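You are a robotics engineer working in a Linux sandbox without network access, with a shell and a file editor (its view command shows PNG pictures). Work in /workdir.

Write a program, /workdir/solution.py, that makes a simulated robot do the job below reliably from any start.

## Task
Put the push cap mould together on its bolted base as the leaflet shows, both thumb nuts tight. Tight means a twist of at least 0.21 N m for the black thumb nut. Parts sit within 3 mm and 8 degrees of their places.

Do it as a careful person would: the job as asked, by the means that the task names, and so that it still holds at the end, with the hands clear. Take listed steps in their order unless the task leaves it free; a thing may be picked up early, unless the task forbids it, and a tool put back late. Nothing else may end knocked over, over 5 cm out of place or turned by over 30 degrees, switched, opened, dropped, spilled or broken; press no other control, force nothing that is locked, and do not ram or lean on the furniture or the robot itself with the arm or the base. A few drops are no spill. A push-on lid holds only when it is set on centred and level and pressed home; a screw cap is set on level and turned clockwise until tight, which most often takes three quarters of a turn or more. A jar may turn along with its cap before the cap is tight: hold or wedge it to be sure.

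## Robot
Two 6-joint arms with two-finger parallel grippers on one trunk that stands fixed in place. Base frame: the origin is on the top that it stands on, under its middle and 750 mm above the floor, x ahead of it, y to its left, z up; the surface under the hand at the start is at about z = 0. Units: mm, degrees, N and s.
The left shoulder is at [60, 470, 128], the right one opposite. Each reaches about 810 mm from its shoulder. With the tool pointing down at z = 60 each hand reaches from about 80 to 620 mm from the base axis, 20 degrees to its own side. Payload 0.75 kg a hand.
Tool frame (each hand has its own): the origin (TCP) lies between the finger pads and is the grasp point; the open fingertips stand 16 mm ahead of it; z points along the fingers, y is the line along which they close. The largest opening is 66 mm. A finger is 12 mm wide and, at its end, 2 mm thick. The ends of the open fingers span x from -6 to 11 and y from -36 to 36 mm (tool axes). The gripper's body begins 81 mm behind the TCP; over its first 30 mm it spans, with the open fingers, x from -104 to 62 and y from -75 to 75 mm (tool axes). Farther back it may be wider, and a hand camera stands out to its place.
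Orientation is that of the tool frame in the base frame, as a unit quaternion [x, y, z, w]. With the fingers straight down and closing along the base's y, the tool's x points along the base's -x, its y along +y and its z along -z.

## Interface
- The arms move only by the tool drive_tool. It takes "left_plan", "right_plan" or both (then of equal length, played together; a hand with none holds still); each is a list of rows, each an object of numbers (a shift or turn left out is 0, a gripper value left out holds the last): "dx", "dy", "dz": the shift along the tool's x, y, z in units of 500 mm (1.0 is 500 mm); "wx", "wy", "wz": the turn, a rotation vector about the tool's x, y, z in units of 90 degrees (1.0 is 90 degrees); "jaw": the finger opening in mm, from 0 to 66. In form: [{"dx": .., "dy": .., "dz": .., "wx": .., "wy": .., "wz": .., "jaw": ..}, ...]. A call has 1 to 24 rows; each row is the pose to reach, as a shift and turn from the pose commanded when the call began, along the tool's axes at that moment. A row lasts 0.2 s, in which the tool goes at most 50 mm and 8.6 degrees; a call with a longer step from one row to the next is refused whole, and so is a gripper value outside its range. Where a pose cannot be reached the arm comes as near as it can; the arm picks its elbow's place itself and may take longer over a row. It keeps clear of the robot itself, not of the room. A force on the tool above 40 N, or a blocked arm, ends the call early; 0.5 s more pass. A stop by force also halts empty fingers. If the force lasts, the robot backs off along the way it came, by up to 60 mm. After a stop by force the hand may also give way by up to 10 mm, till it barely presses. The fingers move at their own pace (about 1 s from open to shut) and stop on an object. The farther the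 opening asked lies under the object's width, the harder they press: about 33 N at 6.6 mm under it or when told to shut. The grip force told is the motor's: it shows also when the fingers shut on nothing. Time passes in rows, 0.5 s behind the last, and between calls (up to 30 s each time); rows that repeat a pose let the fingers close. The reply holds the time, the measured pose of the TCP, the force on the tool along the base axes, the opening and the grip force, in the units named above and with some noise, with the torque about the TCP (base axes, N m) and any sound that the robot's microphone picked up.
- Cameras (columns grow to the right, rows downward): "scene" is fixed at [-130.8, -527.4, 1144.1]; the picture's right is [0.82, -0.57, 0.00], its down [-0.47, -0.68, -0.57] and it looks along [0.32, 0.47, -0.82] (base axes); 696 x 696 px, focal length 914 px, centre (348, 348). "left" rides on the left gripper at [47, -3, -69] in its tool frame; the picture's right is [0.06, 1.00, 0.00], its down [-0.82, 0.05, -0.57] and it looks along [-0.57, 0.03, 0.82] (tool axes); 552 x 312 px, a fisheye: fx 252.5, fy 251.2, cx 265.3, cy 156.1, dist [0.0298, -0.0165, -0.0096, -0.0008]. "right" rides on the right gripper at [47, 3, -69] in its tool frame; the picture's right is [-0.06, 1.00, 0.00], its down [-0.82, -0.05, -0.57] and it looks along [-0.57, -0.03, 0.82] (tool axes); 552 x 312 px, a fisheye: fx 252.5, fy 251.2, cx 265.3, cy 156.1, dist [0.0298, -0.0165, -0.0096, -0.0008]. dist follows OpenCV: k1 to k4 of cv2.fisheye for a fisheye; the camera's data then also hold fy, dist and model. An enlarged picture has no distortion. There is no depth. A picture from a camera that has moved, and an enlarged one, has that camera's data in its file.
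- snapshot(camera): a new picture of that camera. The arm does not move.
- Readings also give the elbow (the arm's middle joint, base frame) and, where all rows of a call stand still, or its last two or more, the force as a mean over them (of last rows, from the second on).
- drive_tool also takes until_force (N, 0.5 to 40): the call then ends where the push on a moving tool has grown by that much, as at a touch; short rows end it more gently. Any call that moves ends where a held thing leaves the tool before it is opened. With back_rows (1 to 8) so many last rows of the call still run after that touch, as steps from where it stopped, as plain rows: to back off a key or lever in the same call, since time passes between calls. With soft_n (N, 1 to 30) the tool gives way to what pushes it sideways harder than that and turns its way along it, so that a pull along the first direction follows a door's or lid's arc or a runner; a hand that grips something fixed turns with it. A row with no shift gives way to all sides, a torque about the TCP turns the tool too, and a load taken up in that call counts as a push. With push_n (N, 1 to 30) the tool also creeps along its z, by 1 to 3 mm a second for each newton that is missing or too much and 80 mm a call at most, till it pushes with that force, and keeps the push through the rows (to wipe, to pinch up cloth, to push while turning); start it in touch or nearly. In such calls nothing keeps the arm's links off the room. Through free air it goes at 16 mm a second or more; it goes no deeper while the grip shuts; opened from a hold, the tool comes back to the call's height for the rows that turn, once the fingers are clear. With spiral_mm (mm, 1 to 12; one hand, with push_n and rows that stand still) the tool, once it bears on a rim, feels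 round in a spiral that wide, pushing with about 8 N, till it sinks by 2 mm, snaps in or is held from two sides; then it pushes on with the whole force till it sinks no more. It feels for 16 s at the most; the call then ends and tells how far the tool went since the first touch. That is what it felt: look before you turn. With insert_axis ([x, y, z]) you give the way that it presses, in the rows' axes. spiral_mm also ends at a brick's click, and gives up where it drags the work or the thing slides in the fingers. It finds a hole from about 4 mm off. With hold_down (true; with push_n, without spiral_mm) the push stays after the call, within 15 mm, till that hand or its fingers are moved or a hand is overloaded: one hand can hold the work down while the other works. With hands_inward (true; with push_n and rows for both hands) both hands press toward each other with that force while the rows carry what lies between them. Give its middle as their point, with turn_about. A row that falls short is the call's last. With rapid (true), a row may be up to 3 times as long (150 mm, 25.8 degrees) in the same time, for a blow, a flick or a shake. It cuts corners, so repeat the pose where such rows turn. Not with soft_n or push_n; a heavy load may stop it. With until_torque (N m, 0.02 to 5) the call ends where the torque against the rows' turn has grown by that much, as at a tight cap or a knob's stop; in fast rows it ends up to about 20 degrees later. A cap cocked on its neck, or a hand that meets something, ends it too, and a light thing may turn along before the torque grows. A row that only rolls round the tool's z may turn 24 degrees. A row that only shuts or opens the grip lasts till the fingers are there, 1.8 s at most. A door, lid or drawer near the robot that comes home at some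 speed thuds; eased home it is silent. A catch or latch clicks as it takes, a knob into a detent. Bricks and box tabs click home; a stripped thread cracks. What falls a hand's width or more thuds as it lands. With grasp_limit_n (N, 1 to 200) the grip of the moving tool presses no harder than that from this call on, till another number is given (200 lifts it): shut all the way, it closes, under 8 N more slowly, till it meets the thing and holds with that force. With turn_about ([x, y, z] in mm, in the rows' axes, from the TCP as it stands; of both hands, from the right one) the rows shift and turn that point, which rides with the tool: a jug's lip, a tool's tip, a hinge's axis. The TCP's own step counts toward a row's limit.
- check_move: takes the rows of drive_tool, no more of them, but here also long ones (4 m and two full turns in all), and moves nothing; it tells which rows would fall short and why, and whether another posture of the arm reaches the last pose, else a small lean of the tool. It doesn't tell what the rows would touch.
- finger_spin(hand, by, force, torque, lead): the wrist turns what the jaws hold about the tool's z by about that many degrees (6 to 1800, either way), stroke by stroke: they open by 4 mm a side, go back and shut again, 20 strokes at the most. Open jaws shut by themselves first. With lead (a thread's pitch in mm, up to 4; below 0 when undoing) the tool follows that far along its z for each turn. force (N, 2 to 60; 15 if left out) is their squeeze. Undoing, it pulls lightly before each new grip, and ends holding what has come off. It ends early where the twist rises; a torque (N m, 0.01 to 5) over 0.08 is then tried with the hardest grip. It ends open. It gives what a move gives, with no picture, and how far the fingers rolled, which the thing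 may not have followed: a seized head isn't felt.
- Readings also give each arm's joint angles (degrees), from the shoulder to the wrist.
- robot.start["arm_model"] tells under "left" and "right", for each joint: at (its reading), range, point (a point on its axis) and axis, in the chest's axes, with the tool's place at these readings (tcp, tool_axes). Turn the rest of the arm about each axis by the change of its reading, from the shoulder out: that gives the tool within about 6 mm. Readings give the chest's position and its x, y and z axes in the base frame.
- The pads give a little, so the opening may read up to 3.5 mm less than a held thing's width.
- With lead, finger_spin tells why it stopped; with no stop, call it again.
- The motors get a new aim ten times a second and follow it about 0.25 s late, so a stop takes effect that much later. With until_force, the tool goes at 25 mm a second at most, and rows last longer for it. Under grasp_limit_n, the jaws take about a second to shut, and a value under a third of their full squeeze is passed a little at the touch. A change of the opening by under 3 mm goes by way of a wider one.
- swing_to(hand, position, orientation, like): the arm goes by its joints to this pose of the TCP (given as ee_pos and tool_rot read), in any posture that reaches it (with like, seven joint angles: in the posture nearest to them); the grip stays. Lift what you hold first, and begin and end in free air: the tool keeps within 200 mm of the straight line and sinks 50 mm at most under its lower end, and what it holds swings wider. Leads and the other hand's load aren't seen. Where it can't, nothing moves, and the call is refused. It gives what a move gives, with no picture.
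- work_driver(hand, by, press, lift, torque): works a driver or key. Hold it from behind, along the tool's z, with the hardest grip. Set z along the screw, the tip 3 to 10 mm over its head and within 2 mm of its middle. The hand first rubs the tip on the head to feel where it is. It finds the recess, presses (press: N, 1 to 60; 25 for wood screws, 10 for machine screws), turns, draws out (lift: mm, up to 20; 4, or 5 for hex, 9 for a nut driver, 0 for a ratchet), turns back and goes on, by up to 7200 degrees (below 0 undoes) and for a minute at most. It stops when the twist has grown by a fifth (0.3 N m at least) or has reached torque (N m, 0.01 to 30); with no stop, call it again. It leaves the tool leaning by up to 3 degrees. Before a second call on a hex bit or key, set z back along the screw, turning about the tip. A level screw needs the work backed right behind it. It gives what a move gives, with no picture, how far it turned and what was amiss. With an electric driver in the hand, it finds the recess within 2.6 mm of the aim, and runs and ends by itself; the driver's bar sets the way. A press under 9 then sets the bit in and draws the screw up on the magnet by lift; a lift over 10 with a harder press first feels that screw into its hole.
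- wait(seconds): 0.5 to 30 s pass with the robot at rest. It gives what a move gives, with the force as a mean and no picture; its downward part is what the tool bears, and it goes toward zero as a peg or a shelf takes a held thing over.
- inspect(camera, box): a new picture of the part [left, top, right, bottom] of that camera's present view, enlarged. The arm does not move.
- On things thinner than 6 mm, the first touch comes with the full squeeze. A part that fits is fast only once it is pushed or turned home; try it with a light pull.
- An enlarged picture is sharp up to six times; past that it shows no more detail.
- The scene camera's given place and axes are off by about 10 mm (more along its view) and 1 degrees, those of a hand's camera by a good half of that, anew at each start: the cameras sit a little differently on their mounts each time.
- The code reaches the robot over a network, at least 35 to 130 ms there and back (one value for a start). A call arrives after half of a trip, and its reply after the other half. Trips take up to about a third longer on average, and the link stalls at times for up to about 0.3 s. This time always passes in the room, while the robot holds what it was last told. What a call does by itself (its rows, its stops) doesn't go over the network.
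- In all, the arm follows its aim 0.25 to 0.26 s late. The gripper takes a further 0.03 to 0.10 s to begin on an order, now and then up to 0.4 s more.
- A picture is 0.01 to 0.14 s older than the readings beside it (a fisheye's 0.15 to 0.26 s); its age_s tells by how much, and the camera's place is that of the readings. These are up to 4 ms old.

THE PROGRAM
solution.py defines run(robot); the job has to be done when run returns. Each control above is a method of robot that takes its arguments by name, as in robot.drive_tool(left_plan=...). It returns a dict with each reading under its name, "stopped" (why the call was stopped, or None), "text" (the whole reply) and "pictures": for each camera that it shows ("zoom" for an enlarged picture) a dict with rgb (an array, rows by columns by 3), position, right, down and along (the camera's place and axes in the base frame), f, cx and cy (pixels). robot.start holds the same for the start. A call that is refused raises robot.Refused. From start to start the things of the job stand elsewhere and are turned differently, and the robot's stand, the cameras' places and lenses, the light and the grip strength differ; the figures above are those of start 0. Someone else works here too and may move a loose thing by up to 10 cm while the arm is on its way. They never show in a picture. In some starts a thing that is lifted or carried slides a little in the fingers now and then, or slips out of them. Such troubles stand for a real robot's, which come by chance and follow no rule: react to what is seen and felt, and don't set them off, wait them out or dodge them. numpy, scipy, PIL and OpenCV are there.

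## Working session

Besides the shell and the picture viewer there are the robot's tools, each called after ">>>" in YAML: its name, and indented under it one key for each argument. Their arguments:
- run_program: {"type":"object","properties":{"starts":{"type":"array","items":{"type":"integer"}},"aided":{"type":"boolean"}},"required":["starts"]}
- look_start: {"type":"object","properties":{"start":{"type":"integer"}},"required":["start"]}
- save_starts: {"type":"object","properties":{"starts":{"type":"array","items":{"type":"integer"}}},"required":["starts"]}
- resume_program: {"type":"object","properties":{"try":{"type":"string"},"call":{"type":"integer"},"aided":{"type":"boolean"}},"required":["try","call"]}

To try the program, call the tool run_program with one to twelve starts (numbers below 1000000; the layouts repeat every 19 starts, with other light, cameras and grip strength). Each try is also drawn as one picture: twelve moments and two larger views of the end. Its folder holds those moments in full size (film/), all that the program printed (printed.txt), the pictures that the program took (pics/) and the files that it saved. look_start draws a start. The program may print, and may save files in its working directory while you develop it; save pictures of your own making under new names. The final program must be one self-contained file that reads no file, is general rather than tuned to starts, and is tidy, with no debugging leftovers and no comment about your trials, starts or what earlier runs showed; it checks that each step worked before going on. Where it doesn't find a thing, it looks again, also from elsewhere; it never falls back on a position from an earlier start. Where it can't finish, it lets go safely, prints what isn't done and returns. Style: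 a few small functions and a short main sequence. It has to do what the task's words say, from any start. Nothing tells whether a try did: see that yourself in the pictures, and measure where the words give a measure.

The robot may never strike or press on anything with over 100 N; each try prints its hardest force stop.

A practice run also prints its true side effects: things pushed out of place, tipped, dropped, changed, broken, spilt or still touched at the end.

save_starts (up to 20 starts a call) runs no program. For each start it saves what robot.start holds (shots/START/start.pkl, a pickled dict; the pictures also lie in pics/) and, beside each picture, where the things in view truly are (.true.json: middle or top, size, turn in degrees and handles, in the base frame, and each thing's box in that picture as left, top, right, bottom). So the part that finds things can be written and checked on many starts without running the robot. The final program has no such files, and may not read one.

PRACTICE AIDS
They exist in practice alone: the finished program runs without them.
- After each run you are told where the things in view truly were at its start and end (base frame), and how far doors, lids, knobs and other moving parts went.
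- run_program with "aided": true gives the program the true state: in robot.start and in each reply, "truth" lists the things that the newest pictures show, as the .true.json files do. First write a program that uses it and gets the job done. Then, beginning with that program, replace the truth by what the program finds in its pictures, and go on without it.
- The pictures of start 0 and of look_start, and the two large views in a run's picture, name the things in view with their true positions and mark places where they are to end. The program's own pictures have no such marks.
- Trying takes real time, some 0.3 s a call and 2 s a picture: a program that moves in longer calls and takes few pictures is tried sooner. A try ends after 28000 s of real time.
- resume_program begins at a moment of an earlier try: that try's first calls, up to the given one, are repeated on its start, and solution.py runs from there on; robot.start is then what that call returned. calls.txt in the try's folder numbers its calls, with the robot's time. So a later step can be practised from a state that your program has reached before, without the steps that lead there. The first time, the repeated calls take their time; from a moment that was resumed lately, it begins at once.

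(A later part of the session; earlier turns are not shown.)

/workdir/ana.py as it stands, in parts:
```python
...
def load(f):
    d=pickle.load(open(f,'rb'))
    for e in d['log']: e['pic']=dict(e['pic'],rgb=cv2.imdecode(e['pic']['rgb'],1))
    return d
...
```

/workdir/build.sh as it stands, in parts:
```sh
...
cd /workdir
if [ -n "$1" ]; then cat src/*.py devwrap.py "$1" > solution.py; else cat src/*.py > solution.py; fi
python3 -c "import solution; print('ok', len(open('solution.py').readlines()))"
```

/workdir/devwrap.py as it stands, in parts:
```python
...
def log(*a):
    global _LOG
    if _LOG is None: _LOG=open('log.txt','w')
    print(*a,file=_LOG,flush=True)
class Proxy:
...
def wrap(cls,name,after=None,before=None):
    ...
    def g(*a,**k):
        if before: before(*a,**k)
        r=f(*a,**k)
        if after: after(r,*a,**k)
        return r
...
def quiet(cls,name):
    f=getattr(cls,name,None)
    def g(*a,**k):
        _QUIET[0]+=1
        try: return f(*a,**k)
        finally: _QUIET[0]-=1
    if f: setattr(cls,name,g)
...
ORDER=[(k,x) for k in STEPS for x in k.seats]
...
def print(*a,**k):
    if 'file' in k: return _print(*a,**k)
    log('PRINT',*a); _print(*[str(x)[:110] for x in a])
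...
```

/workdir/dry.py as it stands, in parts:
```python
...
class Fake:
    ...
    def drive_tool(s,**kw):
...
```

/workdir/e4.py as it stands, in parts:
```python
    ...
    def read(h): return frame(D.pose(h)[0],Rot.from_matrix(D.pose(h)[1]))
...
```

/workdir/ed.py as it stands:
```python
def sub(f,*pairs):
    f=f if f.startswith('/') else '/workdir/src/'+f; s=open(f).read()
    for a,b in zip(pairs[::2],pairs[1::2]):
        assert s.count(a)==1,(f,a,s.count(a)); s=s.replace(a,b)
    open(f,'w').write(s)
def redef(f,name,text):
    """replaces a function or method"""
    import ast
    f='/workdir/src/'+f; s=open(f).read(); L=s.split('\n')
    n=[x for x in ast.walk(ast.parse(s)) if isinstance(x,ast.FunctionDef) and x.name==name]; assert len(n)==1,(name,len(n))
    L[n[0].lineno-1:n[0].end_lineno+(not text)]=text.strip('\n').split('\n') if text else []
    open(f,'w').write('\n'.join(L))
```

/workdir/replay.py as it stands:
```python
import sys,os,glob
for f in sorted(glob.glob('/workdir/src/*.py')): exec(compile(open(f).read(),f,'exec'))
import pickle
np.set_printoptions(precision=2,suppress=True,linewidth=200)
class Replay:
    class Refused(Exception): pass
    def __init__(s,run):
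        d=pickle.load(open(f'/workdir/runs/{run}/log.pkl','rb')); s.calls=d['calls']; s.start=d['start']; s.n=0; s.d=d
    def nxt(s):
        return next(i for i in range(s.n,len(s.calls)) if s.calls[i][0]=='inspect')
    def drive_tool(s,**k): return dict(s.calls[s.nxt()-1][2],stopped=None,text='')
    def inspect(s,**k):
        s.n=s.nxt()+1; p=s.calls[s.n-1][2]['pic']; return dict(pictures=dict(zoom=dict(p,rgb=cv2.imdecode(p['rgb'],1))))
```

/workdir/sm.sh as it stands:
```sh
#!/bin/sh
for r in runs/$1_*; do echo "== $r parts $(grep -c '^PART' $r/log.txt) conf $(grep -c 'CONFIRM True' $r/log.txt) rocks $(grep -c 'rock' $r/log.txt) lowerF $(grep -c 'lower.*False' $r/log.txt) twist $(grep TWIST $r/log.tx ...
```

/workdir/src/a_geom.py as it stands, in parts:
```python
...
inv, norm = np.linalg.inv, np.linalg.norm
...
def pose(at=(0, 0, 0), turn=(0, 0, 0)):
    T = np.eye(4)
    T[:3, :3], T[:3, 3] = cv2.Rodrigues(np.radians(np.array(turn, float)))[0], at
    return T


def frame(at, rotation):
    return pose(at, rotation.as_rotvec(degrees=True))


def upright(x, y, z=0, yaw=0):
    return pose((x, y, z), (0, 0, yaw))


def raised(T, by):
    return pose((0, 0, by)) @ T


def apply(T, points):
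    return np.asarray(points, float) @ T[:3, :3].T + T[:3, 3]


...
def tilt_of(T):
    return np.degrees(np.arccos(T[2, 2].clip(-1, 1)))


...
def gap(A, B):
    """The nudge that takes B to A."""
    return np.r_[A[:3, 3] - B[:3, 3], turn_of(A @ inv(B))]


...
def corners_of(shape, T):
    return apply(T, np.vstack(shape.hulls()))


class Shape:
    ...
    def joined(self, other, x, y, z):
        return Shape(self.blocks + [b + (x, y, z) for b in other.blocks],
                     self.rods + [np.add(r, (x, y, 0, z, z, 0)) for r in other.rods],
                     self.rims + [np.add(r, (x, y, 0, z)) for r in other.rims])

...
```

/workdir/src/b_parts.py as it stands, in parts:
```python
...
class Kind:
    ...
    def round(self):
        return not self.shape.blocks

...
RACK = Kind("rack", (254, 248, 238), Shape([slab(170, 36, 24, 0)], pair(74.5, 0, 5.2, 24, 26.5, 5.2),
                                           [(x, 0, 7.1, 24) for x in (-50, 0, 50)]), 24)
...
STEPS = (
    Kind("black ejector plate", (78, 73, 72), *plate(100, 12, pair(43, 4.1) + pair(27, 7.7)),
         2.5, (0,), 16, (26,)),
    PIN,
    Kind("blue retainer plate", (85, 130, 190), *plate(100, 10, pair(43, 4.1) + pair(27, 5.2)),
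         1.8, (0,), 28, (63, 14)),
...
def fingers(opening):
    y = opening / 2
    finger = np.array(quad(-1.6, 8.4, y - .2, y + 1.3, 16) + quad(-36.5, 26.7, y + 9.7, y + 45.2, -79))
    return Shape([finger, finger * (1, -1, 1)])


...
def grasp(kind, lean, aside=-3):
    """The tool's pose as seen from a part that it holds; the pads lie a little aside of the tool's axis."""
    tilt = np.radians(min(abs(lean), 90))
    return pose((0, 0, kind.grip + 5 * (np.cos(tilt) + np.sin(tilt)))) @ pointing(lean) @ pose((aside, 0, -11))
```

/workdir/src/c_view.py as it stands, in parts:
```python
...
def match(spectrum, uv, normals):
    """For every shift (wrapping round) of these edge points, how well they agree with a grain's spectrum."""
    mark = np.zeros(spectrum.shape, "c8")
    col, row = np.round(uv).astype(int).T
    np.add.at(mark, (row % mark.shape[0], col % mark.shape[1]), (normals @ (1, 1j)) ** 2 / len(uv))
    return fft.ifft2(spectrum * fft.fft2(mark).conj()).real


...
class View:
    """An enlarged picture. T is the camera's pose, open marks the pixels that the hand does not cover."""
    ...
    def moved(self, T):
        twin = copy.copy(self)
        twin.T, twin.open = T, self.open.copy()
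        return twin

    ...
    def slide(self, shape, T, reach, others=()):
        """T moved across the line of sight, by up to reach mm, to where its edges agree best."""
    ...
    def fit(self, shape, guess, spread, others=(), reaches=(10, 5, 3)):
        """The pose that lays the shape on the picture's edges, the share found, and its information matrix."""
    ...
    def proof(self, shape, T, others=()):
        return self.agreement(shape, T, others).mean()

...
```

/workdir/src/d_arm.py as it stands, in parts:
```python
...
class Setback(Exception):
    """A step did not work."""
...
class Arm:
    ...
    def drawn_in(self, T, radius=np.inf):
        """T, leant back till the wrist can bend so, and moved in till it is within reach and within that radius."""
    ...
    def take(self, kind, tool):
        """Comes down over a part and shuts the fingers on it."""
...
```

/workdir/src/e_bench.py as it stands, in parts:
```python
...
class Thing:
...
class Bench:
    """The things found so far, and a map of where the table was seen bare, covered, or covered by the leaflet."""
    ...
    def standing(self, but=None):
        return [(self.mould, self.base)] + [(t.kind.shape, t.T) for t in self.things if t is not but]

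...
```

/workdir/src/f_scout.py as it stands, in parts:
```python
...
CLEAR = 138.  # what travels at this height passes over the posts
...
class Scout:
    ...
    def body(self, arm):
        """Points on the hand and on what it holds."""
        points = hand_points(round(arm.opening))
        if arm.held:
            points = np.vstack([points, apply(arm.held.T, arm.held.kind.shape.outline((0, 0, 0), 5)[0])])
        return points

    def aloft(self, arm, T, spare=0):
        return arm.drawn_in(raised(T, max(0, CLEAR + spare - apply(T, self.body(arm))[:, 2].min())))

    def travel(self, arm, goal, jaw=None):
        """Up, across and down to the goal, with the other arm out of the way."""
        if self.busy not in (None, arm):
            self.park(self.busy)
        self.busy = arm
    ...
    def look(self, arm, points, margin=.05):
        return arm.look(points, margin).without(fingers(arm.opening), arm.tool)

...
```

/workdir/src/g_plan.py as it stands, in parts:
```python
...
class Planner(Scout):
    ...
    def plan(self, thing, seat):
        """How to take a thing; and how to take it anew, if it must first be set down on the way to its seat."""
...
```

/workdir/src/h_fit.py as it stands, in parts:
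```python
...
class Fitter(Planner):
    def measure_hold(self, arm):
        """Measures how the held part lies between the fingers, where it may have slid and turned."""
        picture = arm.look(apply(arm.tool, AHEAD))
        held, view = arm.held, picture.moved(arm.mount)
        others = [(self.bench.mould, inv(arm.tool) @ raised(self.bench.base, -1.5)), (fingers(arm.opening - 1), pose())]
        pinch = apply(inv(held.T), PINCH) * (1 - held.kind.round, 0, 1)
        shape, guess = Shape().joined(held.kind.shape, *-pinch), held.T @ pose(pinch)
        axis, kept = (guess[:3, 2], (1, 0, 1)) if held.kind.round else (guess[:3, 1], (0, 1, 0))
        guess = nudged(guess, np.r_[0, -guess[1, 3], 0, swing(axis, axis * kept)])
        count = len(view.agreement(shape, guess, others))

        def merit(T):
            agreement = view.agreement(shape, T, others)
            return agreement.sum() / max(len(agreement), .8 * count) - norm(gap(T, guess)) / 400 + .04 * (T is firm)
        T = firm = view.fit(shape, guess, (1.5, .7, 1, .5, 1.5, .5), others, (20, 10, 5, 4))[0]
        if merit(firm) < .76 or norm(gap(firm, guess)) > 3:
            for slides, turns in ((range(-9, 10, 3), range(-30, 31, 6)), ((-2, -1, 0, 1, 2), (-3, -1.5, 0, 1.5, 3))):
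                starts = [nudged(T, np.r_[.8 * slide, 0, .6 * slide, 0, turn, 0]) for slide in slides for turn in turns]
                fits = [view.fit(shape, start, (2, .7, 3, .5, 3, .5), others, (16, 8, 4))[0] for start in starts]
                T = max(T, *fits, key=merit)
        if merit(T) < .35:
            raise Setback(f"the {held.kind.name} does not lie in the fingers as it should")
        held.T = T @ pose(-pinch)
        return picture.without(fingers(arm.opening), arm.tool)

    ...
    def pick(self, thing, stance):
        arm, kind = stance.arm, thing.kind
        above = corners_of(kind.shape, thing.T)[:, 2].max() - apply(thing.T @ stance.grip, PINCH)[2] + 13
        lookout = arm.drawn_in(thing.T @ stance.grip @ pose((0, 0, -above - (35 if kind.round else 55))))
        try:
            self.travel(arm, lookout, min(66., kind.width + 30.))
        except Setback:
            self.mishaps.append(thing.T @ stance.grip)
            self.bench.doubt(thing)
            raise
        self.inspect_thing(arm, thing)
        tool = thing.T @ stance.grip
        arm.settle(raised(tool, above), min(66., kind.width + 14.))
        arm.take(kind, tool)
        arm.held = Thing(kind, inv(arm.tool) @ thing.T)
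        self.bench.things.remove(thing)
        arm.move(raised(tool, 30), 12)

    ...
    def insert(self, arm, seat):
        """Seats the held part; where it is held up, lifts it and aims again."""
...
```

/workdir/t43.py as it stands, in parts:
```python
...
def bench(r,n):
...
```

```bash
cd /workdir && python3 - <<'E'
from ed import *
sub('h_fit.py','''            for slides, turns in ((range(-9, 10, 3), range(-30, 31, 6)), ((-2, -1, 0, 1, 2), (-3, -1.5, 0, 1.5, 3))):
''','''            swings = range(-30, 31, 6) if held.kind.round else range(-108, 109, 6)
            for slides, turns in ((range(-9, 10, 3), swings), ((-2, -1, 0, 1, 2), (-3, -1.5, 0, 1.5, 3))):
''')
E
cat > t45.py <<'E'
# re-measures logged holds
import time,types
exec(open('/workdir/replay.py').read())
K={k.name:k for k in(*STEPS,RACK)}; ORDER=[(k,x) for k in STEPS for x in k.seats]
def hold(d,c):
    f=Fitter.__new__(Fitter); f.bench=b=Bench(); b.base=c['base']
    for k,x in ORDER[:c['idx']]: b.mould=b.mould.joined(k.shape,x,0,k.level)
    p=d['calls'][c['n']-1][2]['pic']; v=View(dict(p,rgb=cv2.imdecode(p['rgb'],1)),c['tool']@c['mount'])
    a=types.SimpleNamespace(tool=c['tool'],mount=c['mount'],opening=c['opening'],held=Thing(K[c['kind']],c['before']),look=lambda *x:v)
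    try: f.measure_hold(a)
    except Setback: return None,0
    return a.held.T,v.moved(a.mount).proof(a.held.kind.shape,a.held.T,[(fingers(a.opening-1),pose())])
if __name__=='__main__':
  N=0; slow=0
  for r in sorted(glob.glob('runs/'+sys.argv[1]))[int(sys.argv[2])::2]:
    if not os.path.exists(r+'/log.pkl'): continue
    d=pickle.load(open(r+'/log.pkl','rb')); C=[c for c in d['cases'] if c['tag']=='hold' and 'plate' in c['kind']]
    if r.endswith('037_start125'): C.insert(0,dict(C[0],n=78,opening=56.4,tool=raised(C[0]['tool'],300),before=inv(grasp(STEPS[0],20))))
    for c in C:
        t0=time.time(); T,p=hold(d,c); N+=1; slow+=time.time()-t0>1
        if T is None or norm(gap(T,c['T']))>1 or norm(gap(T,c['before']))>20: print(r[5:],c['n'],c['kind'],T is not None and gap(T,c['before']).round(),'old',gap(c['T'],c['before']).round()[4],'%.2f %.0fs'%(p,time.time()-t0),flush=True)
  print(N,slow)
E
(python3 t45.py '03[0237]_*' 0 > /tmp/a.txt 2>&1 &  python3 t45.py '03[0237]_*' 1 > /tmp/b.txt 2>&1; wait); cat /tmp/a.txt /tmp/b.txt | tr -s ' ' | head -40
```

```text
030_start49 395 silver core plate [-0. 0. 0. -1. 0. -0.] old -0.0 0.66 0s
032_start69 85 black ejector plate [ -5. 0. -1. -1. -43. -1.] old -43.0 0.68 6s
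032_start72 392 gold cavity plate [-1. -0. 0. 0. -0. -0.] old 0.0 0.64 8s
037_start114 155 blue retainer plate [ -5. 0. -0. -1. -47. -1.] old -47.0 0.68 7s
199 32
030_start51 202 blue retainer plate [-0. 0. 1. -0. -1. 0.] old -1.0 0.69 0s
030_start51 408 gold cavity plate [ 2. -0. 4. 0. -1. 0.] old -1.0 0.79 9s
032_start57 147 blue retainer plate [ -5. 1. 0. -2. -51. 0.] old -51.0 0.71 6s
037_start125 78 black ejector plate [ -7. 1. 0. -5. -70. -1.] old 1.0 0.62 6s
194 30
```

```bash
cd /workdir && python3 - <<'E'
import cv2,numpy as np,glob,pickle
a=cv2.imread('runs/037_start125/film/03_145s.png'); print(a.shape)
d=pickle.load(open('runs/037_start125/log.pkl','rb'))
ns=[c['n'] for c in d['cases'] if c['tag']=='survey'][:1]+[71]
ims=[cv2.resize(a,(int(a.shape[1]*552/a.shape[0]),552))]+[cv2.imdecode(d['calls'][n-1][2]['pic']['rgb'],1)[...,::-1] for n in ns[:1]]
cv2.imwrite('v/a.jpg',np.hstack(ims))
E
```

```text
(400, 640, 3)
```

View /workdir/v/a.jpg

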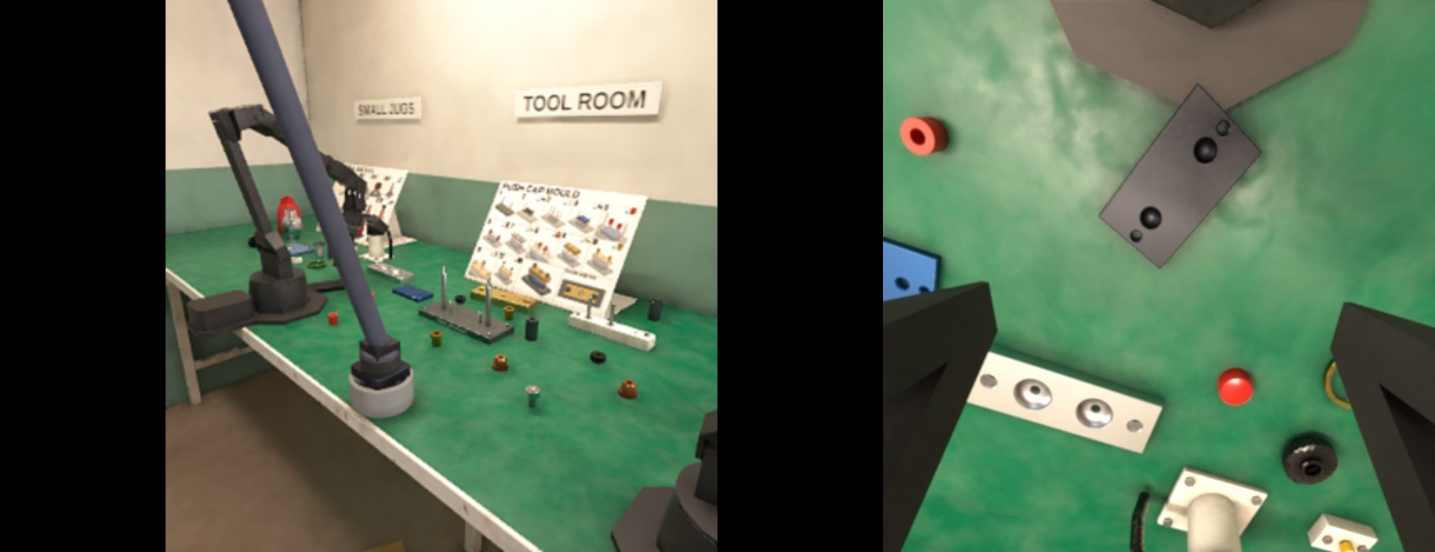

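```bash
cd /workdir && cat > t44.py <<'E'
import re,glob,numpy as np
out=[]
for r in sorted(glob.glob('runs/0[123]*/log.txt')):
    first=False; L=open(r).read(); drops=L.count('SETBACK') and len(re.findall('SETBACK.*left the tool',L))
    for l in L.split('\n'):
        m=re.match(r'PLAN (.*plate) \[ *(\S+) +(\S+) +\S+\] (\w+) \S+ lean(\S+)',l)
        if m: plan=m; first=True
        elif l.startswith('PLAN'): first=False
        m=re.match(r'    hold (\S+) \[(.*)\]',l)
        if m and first:
            first=False; g=[float(x) for x in m[2].split()]; rad=np.hypot(float(plan[2])-60,abs(float(plan[3]))-470)
            if rad<200 or abs(g[4])>5: out.append((round(rad),r[5:-8].replace('_start','/'),plan[1].split()[1][:3],plan[5],round(g[0]),round(g[2]),round(g[4]),drops))
for o in sorted(out): print(*o,end=' | ')
E
python3 t44.py; python3 - <<'E'
exec(open('/workdir/replay.py').read())
d=pickle.load(open('/workdir/runs/037_start114/log.pkl','rb'))
for n in (152,153,154):
    name,kw,e=d['calls'][n-1]; print('\n',n,e['left_ee_pos'],e['left_joint angles'],e['left_opening'],[l for l in e['text'].split('\n') if 'sound' in l or 'hear' in l])
e=d['calls'][152][2]; T=frame(e['left_ee_pos'],Rotation.from_quat(e['left_tool_rot']))
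print([tuple(int(v) for v in (np.hypot(*(p:=apply(T,500*np.array([r['dx'],r['dy'],r['dz']])))[:2]-(60,470)),p[2])) for r in d['calls'][153][1]['left_plan']])
E
```

```text
152 032/57 ret 6 2 4 -51 0 | 153 027/19 ret 6 2 2 -48 0 | 153 037/114 ret 6 1 3 -47 0 | 154 022/12 eje -0 0 2 -30 0 | 155 026/12 eje 20 0 3 -37 0 | 155 027/12 eje 20 0 3 -35 3 | 156 027/31 eje 20 0 3 -35 0 | 156 032/69 eje 20 1 4 -43 0 | 179 027/28 eje 6 -1 2 -1 0 | 180 032/66 eje 6 -1 1 0 1 | 180 033/104 eje 6 0 1 0 0 | 180 037/123 eje 6 -1 0 0 0 | 184 022/9 eje -0 0 -1 1 0 | 185 030/45 ret 6 -1 -1 0 0 | 185 033/83 ret 6 0 3 0 1 | 186 037/121 ret 6 -1 0 0 0 | 194 030/43 eje 6 -1 0 0 0 | 194 037/119 eje 6 0 0 1 0 | 195 032/62 eje 6 0 0 1 2 |   File "<stdin>", line 6
SyntaxError: assignment expression cannot be used in a comprehension iterable expression
```

```bash
cd /workdir && python3 - <<'E'
from ed import *
redef('f_scout.py','aloft','''
    def aloft(self, arm, T, spare=0):
        """T raised to the height for travel; close to the arm's own shoulder, at a slant away from it."""
        rise, outward = max(0, CLEAR + spare - apply(T, self.body(arm))[:, 2].min()), T[:2, 3] - arm.shoulder[:2]
        slant = np.clip(230 - norm(outward), 0, rise / 2) * outward / norm(outward)
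        return arm.drawn_in(upright(*slant, rise) @ T)
''')
redef('h_fit.py','confirm','''
    def presence(self, arm, kind, place, others):
        """Looks how surely (up to 1) a part is at this pose."""
        view = self.look(arm, corners_of(kind.shape, place), .2)
        fits = [view.fit(kind.shape, T, (1.5, 1.5, 1.5, .5, .5, .5), others, (12, 6, 3))[0]
                for T in (place, view.slide(kind.shape, place, 3, others))]
        return max(view.proof(kind.shape, T, others) * all(abs(gap(raised(T, 2), place)[:3]) < (3.5, 3.5, 5))
                   for T in fits)

    def confirm(self, arm, kind, seat):
        """Looks whether a part sits in its seat."""
        return self.presence(arm, kind, seat, [(self.bench.mould, raised(self.bench.base, -1.5))]) > .5
''')
sub('h_fit.py','''        arm.take(kind, tool)
        arm.held''','''        if self.presence(arm, kind, thing.T, self.bench.standing(thing)) < .2:
            raise Setback(f"the {kind.name} has been moved")
        arm.take(kind, tool)
        arm.held''')
open('devwrap.py','a').write("quiet(Fitter,'presence'); wrap(Fitter,'presence',lambda r,f,a,k,T,o:log('  PRESENCE %s %.2f %s'%('seat' if T[2,3]>15.5 and tilt_of(T)<5 else 'table',r,k.name)))\n")
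E
./build.sh; python3 tidy.py | head -3; ./build.sh x1.py
```

```text
ok 1419
long []
unused {'run', '__init__', '_'}
longest [(20, 'follow'), (22, 'deliver'), (22, 'search'), (25, 'measure_hold')]
ok 1550
```

>>> run_program:
  starts: [126,127,128,129,130,131,132,133,144,145]

```text
start 126: the program ran to its end; ended at 1249 s after 718 calls; force stops 0; side effects: none; picture: runs/038_start126/film.png
truly, at the start (base frame, mm): black ejector plate middle [108.0, 324.0, 6.0], turned -115.0 degrees; blue retainer plate middle [396.0, 240.0, 5.0], turned -160.0 degrees; silver core plate middle [458.0, 421.0, 8.0], turned -149.0 degrees; gold cavity plate middle [456.0, 13.0, 10.0], turned -86.0 degrees; ejector pin middle [480.0, -150.0, 39.0], turned -90.0 degrees; red buffer middle [419.0, 123.0, 11.0], turned 15.0 degrees; grey spacer middle [430.0, -276.0, 22.0], turned 165.0 degrees; copper core middle [272.0, -292.0, 11.0], turned 99.0 degrees; brass guide bush middle [523.0, -340.0, 13.0], turned -21.0 degrees; ejector pin middle [480.0, -200.0, 39.0], turned -90.0 degrees; red buffer middle [390.0, 319.0, 11.0], turned -69.0 degrees; grey spacer middle [338.0, -149.0, 22.0], turned -103.0 degrees; copper core middle [252.0, -195.0, 11.0], turned 159.0 degrees; brass guide bush middle [151.0, -55.0, 13.0], turned 17.0 degrees; steel sprue bush middle [390.0, -377.0, 16.0], turned -120.0 degrees; black thumb nut middle [310.0, -226.0, 8.0], turned -153.0 degrees
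truly, at the end (base frame, mm): black ejector plate middle [305.0, 50.0, 22.0], turned -90.0 degrees; blue retainer plate middle [305.0, 50.0, 33.0], turned 90.0 degrees; silver core plate middle [305.0, 50.0, 69.0], turned 90.0 degrees; gold cavity plate middle [305.0, 50.0, 87.0], turned -90.0 degrees; red buffer middle [305.0, 24.0, 49.0], turned -28.0 degrees; grey spacer middle [305.0, -14.0, 38.0], turned -150.0 degrees; copper core middle [305.0, 23.0, 80.0], turned 125.0 degrees; brass guide bush middle [305.0, -14.0, 92.0], turned 22.0 degrees; ejector pin middle [305.0, 23.0, 57.0], turned -46.0 degrees; red buffer middle [304.0, 78.0, 49.0], turned -128.0 degrees; grey spacer middle [305.0, 114.0, 38.0], turned -89.0 degrees; copper core middle [305.0, 77.0, 80.0], turned 161.0 degrees; brass guide bush middle [305.0, 114.0, 92.0], turned 31.0 degrees; steel sprue bush middle [305.0, 51.0, 93.0], turned -75.0 degrees; black thumb nut middle [305.0, -14.0, 112.0], turned -175.0 degrees; black thumb nut middle [305.0, 114.0, 112.0], turned -114.0 degrees
The mould is put together and both thumb nuts are tight.

start 127: the program ran to its end; ended at 1182 s after 692 calls; force stops 0; side effects: none; picture: runs/038_start127/film.png
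truly, at the start (base frame, mm): black ejector plate middle [231.0, 354.0, 6.0], turned 23.0 degrees; blue retainer plate middle [488.0, 265.0, 5.0], turned -97.0 degrees; silver core plate middle [462.0, 451.0, 8.0], turned -11.0 degrees; gold cavity plate middle [488.0, 87.0, 10.0], turned -90.0 degrees; ejector pin middle [480.0, -100.0, 39.0], turned -90.0 degrees; red buffer middle [240.0, 568.0, 11.0], turned -140.0 degrees; grey spacer middle [329.0, 275.0, 22.0], turned 80.0 degrees; copper core middle [339.0, -113.0, 11.0], turned -165.0 degrees; brass guide bush middle [347.0, -262.0, 13.0], turned -131.0 degrees; ejector pin middle [480.0, -150.0, 39.0], turned -90.0 degrees; red buffer middle [200.0, 160.0, 11.0], turned 110.0 degrees; grey spacer middle [428.0, 135.0, 22.0], turned 76.0 degrees; copper core middle [217.0, 17.0, 11.0], turned -4.0 degrees; brass guide bush middle [196.0, 88.0, 13.0], turned -11.0 degrees; steel sprue bush middle [355.0, -166.0, 16.0], turned 41.0 degrees; black thumb nut middle [318.0, -56.0, 8.0], turned -180.0 degrees
truly, at the end (base frame, mm): black ejector plate middle [305.0, 100.0, 22.0], turned -90.0 degrees; blue retainer plate middle [305.0, 100.0, 33.0], turned -90.0 degrees; silver core plate middle [305.0, 100.0, 69.0], turned -90.0 degrees; gold cavity plate middle [305.0, 100.0, 87.0], turned -90.0 degrees; ejector pin middle [304.0, 127.0, 57.0], turned -75.0 degrees; red buffer middle [304.0, 127.0, 49.0], turned 88.0 degrees; grey spacer middle [305.0, 164.0, 38.0], turned 33.0 degrees; copper core middle [305.0, 74.0, 80.0], turned -149.0 degrees; brass guide bush middle [305.0, 36.0, 92.0], turned -104.0 degrees; ejector pin middle [305.0, 73.0, 57.0], turned -30.0 degrees; red buffer middle [305.0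, 73.0, 49.0], turned 95.0 degrees; grey spacer middle [305.0, 36.0, 38.0], turned 63.0 degrees; copper core middle [305.0, 127.0, 80.0], turned 13.0 degrees; brass guide bush middle [305.0, 164.0, 92.0], turned 19.0 degrees; steel sprue bush middle [305.0, 100.0, 93.0], turned 87.0 degrees; black thumb nut middle [305.0, 164.0, 112.0], turned -160.0 degrees
The mould is put together and both thumb nuts are tight.

start 128: the program ran to its end; ended at 1123 s after 657 calls; force stops 0; side effects: none; picture: runs/038_start128/film.png
truly, at the start (base frame, mm): black ejector plate middle [72.0, 136.0, 6.0], turned -70.0 degrees; blue retainer plate middle [321.0, 443.0, 5.0], turned -145.0 degrees; silver core plate middle [477.0, 274.0, 8.0], turned -93.0 degrees; gold cavity plate middle [451.0, 90.0, 10.0], turned -58.0 degrees; ejector pin middle [480.0, -150.0, 39.0], turned -90.0 degrees; red buffer middle [269.0, 251.0, 11.0], turned 125.0 degrees; grey spacer middle [347.0, -88.0, 22.0], turned -74.0 degrees; copper core middle [452.0, -313.0, 11.0], turned -175.0 degrees; brass guide bush middle [401.0, -359.0, 13.0], turned -170.0 degrees; ejector pin middle [480.0, -200.0, 39.0], turned -90.0 degrees; red buffer middle [138.0, 341.0, 11.0], turned -159.0 degrees; grey spacer middle [296.0, -295.0, 22.0], turned -134.0 degrees; copper core middle [336.0, -218.0, 11.0], turned 168.0 degrees; brass guide bush middle [399.0, -45.0, 13.0], turned 97.0 degrees; steel sprue bush middle [360.0, -148.0, 16.0], turned 76.0 degrees; black thumb nut middle [271.0, -103.0, 8.0], turned -85.0 degrees
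truly, at the end (base frame, mm): black ejector plate middle [305.0, 50.0, 22.0], turned -90.0 degrees; blue retainer plate middle [305.0, 50.0, 33.0], turned 90.0 degrees; silver core plate middle [305.0, 50.0, 69.0], turned -90.0 degrees; gold cavity plate middle [305.0, 50.0, 87.0], turned -90.0 degrees; red buffer middle [305.0, 23.0, 49.0], turned 80.0 degrees; grey spacer middle [305.0, 114.0, 38.0], turned -73.0 degrees; brass guide bush middle [305.0, -14.0, 92.0], turned -126.0 degrees; red buffer middle [305.0, 76.0, 49.0], turned -173.0 degrees; grey spacer middle [305.0, -14.0, 38.0], turned -103.0 degrees; copper core middle [305.0, 76.0, 80.0], turned -177.0 degrees; brass guide bush middle [305.0, 114.0, 92.0], turned 139.0 degrees; steel sprue bush middle [305.0, 50.0, 93.0], turned 91.0 degrees; black thumb nut middle [305.0, -14.0, 112.0], turned 179.0 degrees; black thumb nut middle [305.0, 114.0, 112.0], turned 28.0 degrees; black handle collar middle [480.0, 582.0, 63.0], turned 90.0 degrees; red push cap middle [335.0, 560.0, 9.0], turned -90.0 degrees
The mould is put together and both thumb nuts are tight.

start 129: the program ran to its end; ended at 1234 s after 718 calls; force stops 0; side effects: none; picture: runs/038_start129/film.png
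truly, at the start (base frame, mm): black ejector plate middle [149.0, 156.0, 6.0], turned -86.0 degrees; blue retainer plate middle [450.0, 186.0, 5.0], turned 17.0 degrees; silver core plate middle [321.0, 394.0, 8.0], turned -87.0 degrees; gold cavity plate middle [467.0, -9.0, 10.0], turned -83.0 degrees; ejector pin middle [480.0, -150.0, 39.0], turned -90.0 degrees; red buffer middle [362.0, 257.0, 11.0], turned -173.0 degrees; grey spacer middle [235.0, -248.0, 22.0], turned -26.0 degrees; copper core middle [225.0, -59.0, 11.0], turned 27.0 degrees; brass guide bush middle [337.0, -193.0, 13.0], turned -93.0 degrees; ejector pin middle [480.0, -200.0, 39.0], turned -90.0 degrees; red buffer middle [398.0, 319.0, 11.0], turned 3.0 degrees; grey spacer middle [131.0, -60.0, 22.0], turned 134.0 degrees; copper core middle [382.0, -1.0, 11.0], turned -6.0 degrees; brass guide bush middle [368.0, -248.0, 13.0], turned -138.0 degrees; steel sprue bush middle [118.0, -155.0, 16.0], turned 63.0 degrees; black thumb nut middle [398.0, -63.0, 8.0], turned 98.0 degrees
truly, at the end (base frame, mm): black ejector plate middle [305.0, 50.0, 22.0], turned -90.0 degrees; blue retainer plate middle [305.0, 49.0, 33.0], turned -90.0 degrees; silver core plate middle [305.0, 50.0, 69.0], turned -90.0 degrees; gold cavity plate middle [305.0, 50.0, 87.0], turned -90.0 degrees; red buffer middle [305.0, 23.0, 49.0], turned 147.0 degrees; grey spacer middle [305.0, -14.0, 38.0], turned -26.0 degrees; copper core middle [306.0, 22.0, 80.0], turned 27.0 degrees; brass guide bush middle [305.0, 114.0, 92.0], turned -34.0 degrees; grey spacer middle [305.0, 114.0, 38.0], turned 135.0 degrees; copper core middle [306.0, 77.0, 80.0], turned 111.0 degrees; brass guide bush middle [305.0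, -14.0, 92.0], turned -161.0 degrees; steel sprue bush middle [305.0, 50.0, 93.0], turned 48.0 degrees; black thumb nut middle [305.0, 114.0, 112.0], turned 122.0 degrees; black thumb nut middle [305.0, -14.0, 112.0], turned -84.0 degrees; black handle collar middle [480.0, 582.0, 63.0], turned 90.0 degrees; red push cap middle [335.0, 560.0, 9.0], turned -90.0 degrees
The mould is put together and both thumb nuts are tight.

start 130: the program ran to its end; ended at 1101 s after 630 calls; force stops 0; side effects: none; picture: runs/038_start130/film.png
truly, at the start (base frame, mm): black ejector plate middle [154.0, 247.0, 6.0], turned -104.0 degrees; blue retainer plate middle [325.0, 161.0, 5.0], turned -124.0 degrees; silver core plate middle [403.0, 318.0, 8.0], turned -66.0 degrees; gold cavity plate middle [400.0, -67.0, 10.0], turned -135.0 degrees; ejector pin middle [430.0, -200.0, 39.0], turned -90.0 degrees; red buffer middle [262.0, 379.0, 11.0], turned -60.0 degrees; grey spacer middle [385.0, 51.0, 22.0], turned -64.0 degrees; copper core middle [145.0, -224.0, 11.0], turned 38.0 degrees; brass guide bush middle [351.0, -173.0, 13.0], turned 100.0 degrees; ejector pin middle [430.0, -250.0, 39.0], turned -90.0 degrees; red buffer middle [227.0, 300.0, 11.0], turned 75.0 degrees; grey spacer middle [311.0, -280.0, 22.0], turned 53.0 degrees; copper core middle [24.0, -182.0, 11.0], turned -43.0 degrees; brass guide bush middle [504.0, -280.0, 13.0], turned -167.0 degrees; steel sprue bush middle [211.0, -383.0, 16.0], turned -147.0 degrees; black thumb nut middle [150.0, -95.0, 8.0], turned 130.0 degrees
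truly, at the end (base frame, mm): black ejector plate middle [255.0, -1.0, 22.0], turned -90.0 degrees; blue retainer plate middle [255.0, 0.0, 33.0], turned 90.0 degrees; silver core plate middle [255.0, 0.0, 69.0], turned -90.0 degrees; gold cavity plate middle [255.0, 0.0, 87.0], turned -90.0 degrees; red buffer middle [255.0, 27.0, 49.0], turned -105.0 degrees; grey spacer middle [255.0, 64.0, 38.0], turned -92.0 degrees; copper core middle [255.0, -27.0, 80.0], turned 24.0 degrees; brass guide bush middle [255.0, 64.0, 92.0], turned 124.0 degrees; red buffer middle [255.0, -27.0, 49.0], turned 45.0 degrees; grey spacer middle [255.0, -64.0, 38.0], turned 84.0 degrees; copper core middle [255.0, 28.0, 80.0], turned -73.0 degrees; brass guide bush middle [255.0, -64.0, 92.0], turned -123.0 degrees; steel sprue bush middle [255.0, 1.0, 93.0], turned -102.0 degrees; black thumb nut middle [255.0, 64.0, 112.0], turned 49.0 degrees; black thumb nut middle [255.0, -64.0, 112.0], turned -58.0 degrees; black handle collar middle [430.0, 532.0, 63.0], turned 90.0 degrees
The mould is put together and both thumb nuts are tight.

start 131: the program ran to its end; ended at 1183 s after 671 calls; force stops 0; side effects: none; picture: runs/038_start131/film.png
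truly, at the start (base frame, mm): black ejector plate middle [157.0, 133.0, 6.0], turned -11.0 degrees; blue retainer plate middle [313.0, 222.0, 5.0], turned -9.0 degrees; silver core plate middle [438.0, 376.0, 8.0], turned 40.0 degrees; gold cavity plate middle [410.0, 51.0, 10.0], turned 99.0 degrees; ejector pin middle [480.0, -150.0, 39.0], turned -90.0 degrees; red buffer middle [288.0, 302.0, 11.0], turned -10.0 degrees; grey spacer middle [437.0, -64.0, 22.0], turned 0.0 degrees; copper core middle [247.0, -253.0, 11.0], turned -169.0 degrees; brass guide bush middle [589.0, -205.0, 13.0], turned -27.0 degrees; ejector pin middle [480.0, -200.0, 39.0], turned -90.0 degrees; red buffer middle [310.0, 345.0, 11.0], turned 26.0 degrees; grey spacer middle [121.0, 8.0, 22.0], turned 43.0 degrees; copper core middle [189.0, -50.0, 11.0], turned -150.0 degrees; brass guide bush middle [338.0, -197.0, 13.0], turned 113.0 degrees; steel sprue bush middle [120.0, -155.0, 16.0], turned -129.0 degrees; black thumb nut middle [346.0, -118.0, 8.0], turned 152.0 degrees
truly, at the end (base frame, mm): black ejector plate middle [305.0, 50.0, 22.0], turned -90.0 degrees; blue retainer plate middle [305.0, 50.0, 33.0], turned -90.0 degrees; silver core plate middle [305.0, 50.0, 69.0], turned -90.0 degrees; gold cavity plate middle [304.0, 50.0, 87.0], turned 90.0 degrees; red buffer middle [306.0, 22.0, 49.0], turned -71.0 degrees; grey spacer middle [305.0, -14.0, 38.0], turned 15.0 degrees; copper core middle [305.0, 23.0, 80.0], turned -141.0 degrees; brass guide bush middle [305.0, -14.0, 92.0], turned 3.0 degrees; red buffer middle [304.0, 76.0, 49.0], turned -41.0 degrees; grey spacer middle [305.0, 114.0, 38.0], turned 42.0 degrees; copper core middle [304.0, 77.0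, 80.0], turned -136.0 degrees; brass guide bush middle [305.0, 114.0, 92.0], turned 147.0 degrees; steel sprue bush middle [304.0, 49.0, 93.0], turned -144.0 degrees; black thumb nut middle [305.0, 114.0, 112.0], turned 154.0 degrees; black thumb nut middle [305.0, -14.0, 112.0], turned 10.0 degrees; black handle collar middle [480.0, 582.0, 63.0], turned 90.0 degrees
The mould is put together and both thumb nuts are tight.

start 132: the program ran to its end; ended at 1102 s after 648 calls; force stops 0; side effects: none; picture: runs/038_start132/film.png
truly, at the start (base frame, mm): black ejector plate middle [104.0, -73.0, 6.0], turned 179.0 degrees; blue retainer plate middle [337.0, 135.0, 5.0], turned -78.0 degrees; silver core plate middle [464.0, 121.0, 8.0], turned -95.0 degrees; gold cavity plate middle [482.0, -79.0, 10.0], turned -91.0 degrees; ejector pin middle [480.0, -250.0, 39.0], turned -90.0 degrees; red buffer middle [189.0, 182.0, 11.0], turned -91.0 degrees; grey spacer middle [405.0, -227.0, 22.0], turned 80.0 degrees; copper core middle [386.0, -425.0, 11.0], turned 123.0 degrees; brass guide bush middle [407.0, -163.0, 13.0], turned 26.0 degrees; ejector pin middle [480.0, -300.0, 39.0], turned -90.0 degrees; red buffer middle [411.0, 265.0, 11.0], turned -99.0 degrees; grey spacer middle [382.0, -53.0, 22.0], turned 4.0 degrees; copper core middle [158.0, -255.0, 11.0], turned 59.0 degrees; brass guide bush middle [410.0, -274.0, 13.0], turned -1.0 degrees; steel sprue bush middle [468.0, -428.0, 16.0], turned 111.0 degrees; black thumb nut middle [212.0, -38.0, 8.0], turned -16.0 degrees
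truly, at the end (base frame, mm): black ejector plate middle [305.0, -50.0, 22.0], turned -90.0 degrees; blue retainer plate middle [305.0, -50.0, 33.0], turned -90.0 degrees; silver core plate middle [305.0, -50.0, 69.0], turned -90.0 degrees; gold cavity plate middle [305.0, -50.0, 87.0], turned -90.0 degrees; ejector pin middle [305.0, -22.0, 57.0], turned -61.0 degrees; red buffer middle [306.0, -76.0, 49.0], turned -90.0 degrees; grey spacer middle [305.0, -114.0, 38.0], turned 110.0 degrees; brass guide bush middle [305.0, 14.0, 92.0], turned 56.0 degrees; red buffer middle [305.0, -22.0, 49.0], turned 20.0 degrees; grey spacer middle [305.0, 14.0, 38.0], turned 20.0 degrees; brass guide bush middle [305.0, -114.0, 92.0], turned 28.0 degrees; steel sprue bush middle [305.0, -49.0, 93.0], turned 156.0 degrees; black thumb nut middle [305.0, 14.0, 112.0], turned -122.0 degrees; black thumb nut middle [305.0, -114.0, 112.0], turned -17.0 degrees; black handle collar middle [480.0, 482.0, 63.0], turned 90.0 degrees; red push cap middle [335.0, 460.0, 9.0], turned -90.0 degrees
The mould is put together and both thumb nuts are tight.

start 133: the program ran to its end; ended at 1320 s after 759 calls; force stops 0; side effects: none; picture: runs/038_start133/film.png
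truly, at the start (base frame, mm): black ejector plate middle [232.0, 248.0, 6.0], turned 88.0 degrees; blue retainer plate middle [215.0, 447.0, 5.0], turned -29.0 degrees; silver core plate middle [465.0, 365.0, 8.0], turned 11.0 degrees; gold cavity plate middle [475.0, 76.0, 10.0], turned 108.0 degrees; ejector pin middle [480.0, -150.0, 39.0], turned -90.0 degrees; red buffer middle [202.0, 118.0, 11.0], turned -169.0 degrees; grey spacer middle [383.0, 165.0, 22.0], turned -23.0 degrees; copper core middle [377.0, -30.0, 11.0], turned -19.0 degrees; brass guide bush middle [424.0, -114.0, 13.0], turned -163.0 degrees; ejector pin middle [480.0, -200.0, 39.0], turned -90.0 degrees; red buffer middle [229.0, 363.0, 11.0], turned 156.0 degrees; grey spacer middle [156.0, -82.0, 22.0], turned 69.0 degrees; copper core middle [369.0, -95.0, 11.0], turned 90.0 degrees; brass guide bush middle [484.0, -56.0, 13.0], turned -13.0 degrees; steel sprue bush middle [153.0, -138.0, 16.0], turned -110.0 degrees; black thumb nut middle [188.0, 54.0, 8.0], turned -147.0 degrees
truly, at the end (base frame, mm): black ejector plate middle [305.0, 50.0, 22.0], turned 90.0 degrees; blue retainer plate middle [305.0, 50.0, 33.0], turned -90.0 degrees; silver core plate middle [305.0, 50.0, 69.0], turned -90.0 degrees; gold cavity plate middle [305.0, 50.0, 87.0], turned 90.0 degrees; red buffer middle [305.0, 23.0, 49.0], turned -169.0 degrees; grey spacer middle [305.0, 114.0, 38.0], turned -53.0 degrees; copper core middle [306.0, 77.0, 80.0], turned 57.0 degrees; brass guide bush middle [305.0, -14.0, 92.0], turned 128.0 degrees; ejector pin middle [305.0, 23.0, 57.0], turned -44.0 degrees; red buffer middle [305.0, 77.0, 49.0], turned 112.0 degrees; grey spacer middle [305.0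, -14.0, 38.0], turned 69.0 degrees; copper core middle [305.0, 22.0, 80.0], turned 120.0 degrees; brass guide bush middle [305.0, 114.0, 92.0], turned 24.0 degrees; steel sprue bush middle [305.0, 51.0, 93.0], turned -125.0 degrees; black thumb nut middle [305.0, 114.0, 112.0], turned 135.0 degrees; black thumb nut middle [305.0, -14.0, 112.0], turned 89.0 degrees
The mould is put together and both thumb nuts are tight.

start 144: the program ran to its end; ended at 1237 s after 685 calls; force stops 0; side effects: none; picture: runs/038_start144/film.png
truly, at the start (base frame, mm): black ejector plate middle [205.0, 507.0, 6.0], turned 159.0 degrees; blue retainer plate middle [341.0, 312.0, 5.0], turned 91.0 degrees; silver core plate middle [399.0, 478.0, 8.0], turned -90.0 degrees; gold cavity plate middle [465.0, 116.0, 10.0], turned -82.0 degrees; ejector pin middle [480.0, -100.0, 39.0], turned -90.0 degrees; red buffer middle [99.0, 301.0, 11.0], turned -174.0 degrees; grey spacer middle [348.0, -45.0, 22.0], turned 122.0 degrees; copper core middle [292.0, -269.0, 11.0], turned -95.0 degrees; brass guide bush middle [395.0, 46.0, 13.0], turned -66.0 degrees; ejector pin middle [480.0, -150.0, 39.0], turned -90.0 degrees; red buffer middle [233.0, 349.0, 11.0], turned -157.0 degrees; grey spacer middle [630.0, -185.0, 22.0], turned -125.0 degrees; copper core middle [210.0, -73.0, 11.0], turned 148.0 degrees; brass guide bush middle [190.0, 70.0, 13.0], turned 35.0 degrees; steel sprue bush middle [154.0, -178.0, 16.0], turned -23.0 degrees; black thumb nut middle [358.0, -185.0, 8.0], turned -178.0 degrees
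truly, at the end (base frame, mm): black ejector plate middle [304.0, 100.0, 22.0], turned 90.0 degrees; blue retainer plate middle [305.0, 100.0, 33.0], turned 90.0 degrees; silver core plate middle [305.0, 100.0, 69.0], turned 90.0 degrees; gold cavity plate middle [305.0, 100.0, 87.0], turned -90.0 degrees; red buffer middle [305.0, 128.0, 49.0], turned -160.0 degrees; grey spacer middle [305.0, 164.0, 38.0], turned 129.0 degrees; copper core middle [306.0, 73.0, 80.0], turned -62.0 degrees; brass guide bush middle [305.0, 36.0, 92.0], turned -96.0 degrees; red buffer middle [305.0, 73.0, 49.0], turned 143.0 degrees; grey spacer middle [305.0, 36.0, 38.0], turned -95.0 degrees; copper core middle [306.0, 127.0, 80.0], turned 150.0 degrees; brass guide bush middle [305.0, 164.0, 92.0], turned 62.0 degrees; steel sprue bush middle [306.0, 100.0, 93.0], turned -11.0 degrees; black thumb nut middle [305.0, 36.0, 112.0], turned 149.0 degrees; black thumb nut middle [305.0, 164.0, 112.0], turned 112.0 degrees; black handle collar middle [480.0, 632.0, 63.0], turned 90.0 degrees
The mould is put together and both thumb nuts are tight.

start 145: the program ran to its end; ended at 1222 s after 701 calls; force stops 0; side effects: none; picture: runs/038_start145/film.png
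truly, at the start (base frame, mm): black ejector plate middle [108.0, 324.0, 6.0], turned -115.0 degrees; blue retainer plate middle [396.0, 240.0, 5.0], turned -160.0 degrees; silver core plate middle [459.0, 421.0, 8.0], turned -149.0 degrees; gold cavity plate middle [456.0, 13.0, 10.0], turned -86.0 degrees; ejector pin middle [480.0, -150.0, 39.0], turned -90.0 degrees; red buffer middle [419.0, 123.0, 11.0], turned 15.0 degrees; grey spacer middle [430.0, -276.0, 22.0], turned 165.0 degrees; copper core middle [272.0, -292.0, 11.0], turned 99.0 degrees; brass guide bush middle [523.0, -340.0, 13.0], turned -21.0 degrees; ejector pin middle [480.0, -200.0, 39.0], turned -90.0 degrees; red buffer middle [390.0, 318.0, 11.0], turned -69.0 degrees; grey spacer middle [338.0, -149.0, 22.0], turned -103.0 degrees; copper core middle [252.0, -195.0, 11.0], turned 159.0 degrees; brass guide bush middle [151.0, -55.0, 13.0], turned 17.0 degrees; steel sprue bush middle [390.0, -377.0, 16.0], turned -120.0 degrees; black thumb nut middle [310.0, -226.0, 8.0], turned -153.0 degrees
truly, at the end (base frame, mm): black ejector plate middle [305.0, 50.0, 22.0], turned -90.0 degrees; blue retainer plate middle [305.0, 50.0, 33.0], turned 90.0 degrees; silver core plate middle [305.0, 50.0, 69.0], turned 90.0 degrees; gold cavity plate middle [305.0, 50.0, 87.0], turned -90.0 degrees; red buffer middle [305.0, 23.0, 49.0], turned -15.0 degrees; grey spacer middle [305.0, -14.0, 38.0], turned -150.0 degrees; copper core middle [305.0, 22.0, 80.0], turned 129.0 degrees; brass guide bush middle [305.0, -14.0, 92.0], turned -85.0 degrees; grey spacer middle [305.0, 114.0, 38.0], turned -88.0 degrees; copper core middle [305.0, 76.0, 80.0], turned 162.0 degrees; brass guide bush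 middle [305.0, 114.0, 92.0], turned 45.0 degrees; steel sprue bush middle [304.0, 50.0, 93.0], turned -75.0 degrees; black thumb nut middle [305.0, -14.0, 112.0], turned 173.0 degrees; black thumb nut middle [305.0, 114.0, 112.0], turned -172.0 degrees; red push cap middle [335.0, 560.0, 9.0], turned -90.0 degrees; gold trim ring middle [290.0, 655.0, 5.0], turned -90.0 degrees
The mould is put together and both thumb nuts are tight.
```

```bash
cd /workdir; mkdir -p bak/src038 && cp src/*.py bak/src038/; ./sm.sh 038 4 | sed 's/runs\/038_//; s/stopped in row//; s/parts 17 conf 19//; s/END.*//' | cut -c1-105; sed -i "s/0\[123\]\*/038*/" t44.py; python3 t44.py; echo; grep -h "PRESENCE table" runs/038_*/log.txt | awk '{print $3,$NF}' | sort | head -24 | tr '\n' ';'; echo; grep -h "PRESENCE seat" runs/038_*/log.txt | awk '{print $3,$NF}' | sort | head -8 | tr '\n' ';'
```

```text
== start126  rocks 1 lowerF 0 twist 0.40 0.43  
SETBACK #73 part 1 the left arm fell short
== start127  rocks 2 lowerF 0 twist 0.37 0.38  
== start128  rocks 2 lowerF 0 twist 0.36 0.38  
== start129  rocks 3 lowerF 1 twist 0.37 0.31 0.32  
== start130  rocks 2 lowerF 0 twist 0.37 0.41  
== start131  rocks 1 lowerF 0 twist 0.37 0.36  
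SETBACK #205 part 6 the red buffer is not where it was
== start132  rocks 2 lowerF 0 twist 0.42 0.37  
== start133  rocks 1 lowerF 0 twist 0.39 0.39  
SETBACK #158 part 4 the blue retainer plate has slid too far in the fingers
SETBACK #554 part 16  11 (right hand): the held thing left the tool
SETBACK #684 part 17  9 (left hand): the held thing left the tool
== start144  rocks 0 lowerF 0 twist 0.36 0.35  
SETBACK #194 part 5 the red buffer has been moved
SETBACK #198 part 5 the red buffer is not where it was
== start145  rocks 1 lowerF 0 twist 0.38 0.39  
142 038/144 eje 20 0 3 -37 0 | 153 038/133 ret 6 1 1 -22 2 | 154 038/145 eje 20 -1 2 -16 0 | 157 038/126 eje 20 0 1 -19 0 | 
0.01 buffer;0.53 nut;0.55 pin;0.60 pin;0.61 pin;0.62 bush;0.62 pin;0.63 pin;0.65 pin;0.66 pin;0.66 pin;0.66 spacer;0.67 bush;0.67 pin;0.67 pin;0.67 spacer;0.68 bush;0.68 bush;0.68 bush;0.68 plate;0.69 bush;0.69 bush;0.69 bush;0.69 pin;
0.14 nut;0.15 nut;0.17 nut;0.22 nut;0.60 pin;0.61 pin;0.64 spacer;0.66 spacer;
```

```bash
cd /workdir && grep -B4 "SETBACK #73" runs/038_start126/log.txt | cut -c1-330; grep -m1 -A2 "jaws 0" runs/038_start144/log.txt | cut -c1-120; cat > solution.py <<'E'
import numpy as np
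from scipy.spatial.transform import Rotation as R
def run(robot):
    M=R.from_quat(robot.start['left_tool_rot']).as_matrix(); out=[]
    for dz in (0,12,8,8,8,12,12,20,30,40):
        d=M.T@np.array([0,0,dz])/500
        r=robot.drive_tool(left_plan=[dict(dx=d[0]*k/3,dy=d[1]*k/3,dz=d[2]*k/3) for k in (1,2,3)])
        T=robot.snapshot(camera='left')['truth']; T=T['things'] if isinstance(T,dict) else T
        t=[t for t in T if t['name']=='black ejector plate'][0]
        out.append('r%.0f z%.0f t%s F%.0f'%(np.hypot(t['centre'][0]-60,t['centre'][1]-470),t['centre'][2],t['tilt'],r['left_contact_force'][2]))
    print(' | '.join(out))
E
```

```text
  #71 t143 l p45 [104.  310.7  90. ] err [-0.5 -0.5  0.7 -0.   0.1  0.2] F [3.0, -5.2, 1.0] o 66.4
  #72 look f570
    close 0.84 [109.1 320.9   2.2] t1 d [-0.2 -0.8  2.2  0.5 -0.3  0.1]
  #73 drive_tool TEXT left hand out of reach, approached as far as the arm can: row 5 (row 5: the arm would meet the robot's body; short by 4.0 mm and 0.0 degrees)
SETBACK #73 part 1 the left arm fell short
  #77 jaws 0 -> 55.4 32.7 [205.3 503.6  18.9]
  #78 t152 l p12 [199.8 504.9  29.5] err [ 1.1 -0.4 -1.9  0.1 -0.4 -0.2] F [1.5, 2.5, -16.8] o 55.4
  #79 t157 l p45 [181.6 160.5  73.1] err [ 1.6  0.6  3.1 -0.2  0.3 -0.1] F [1.6, -1.0, -1.9] o 55.4
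```

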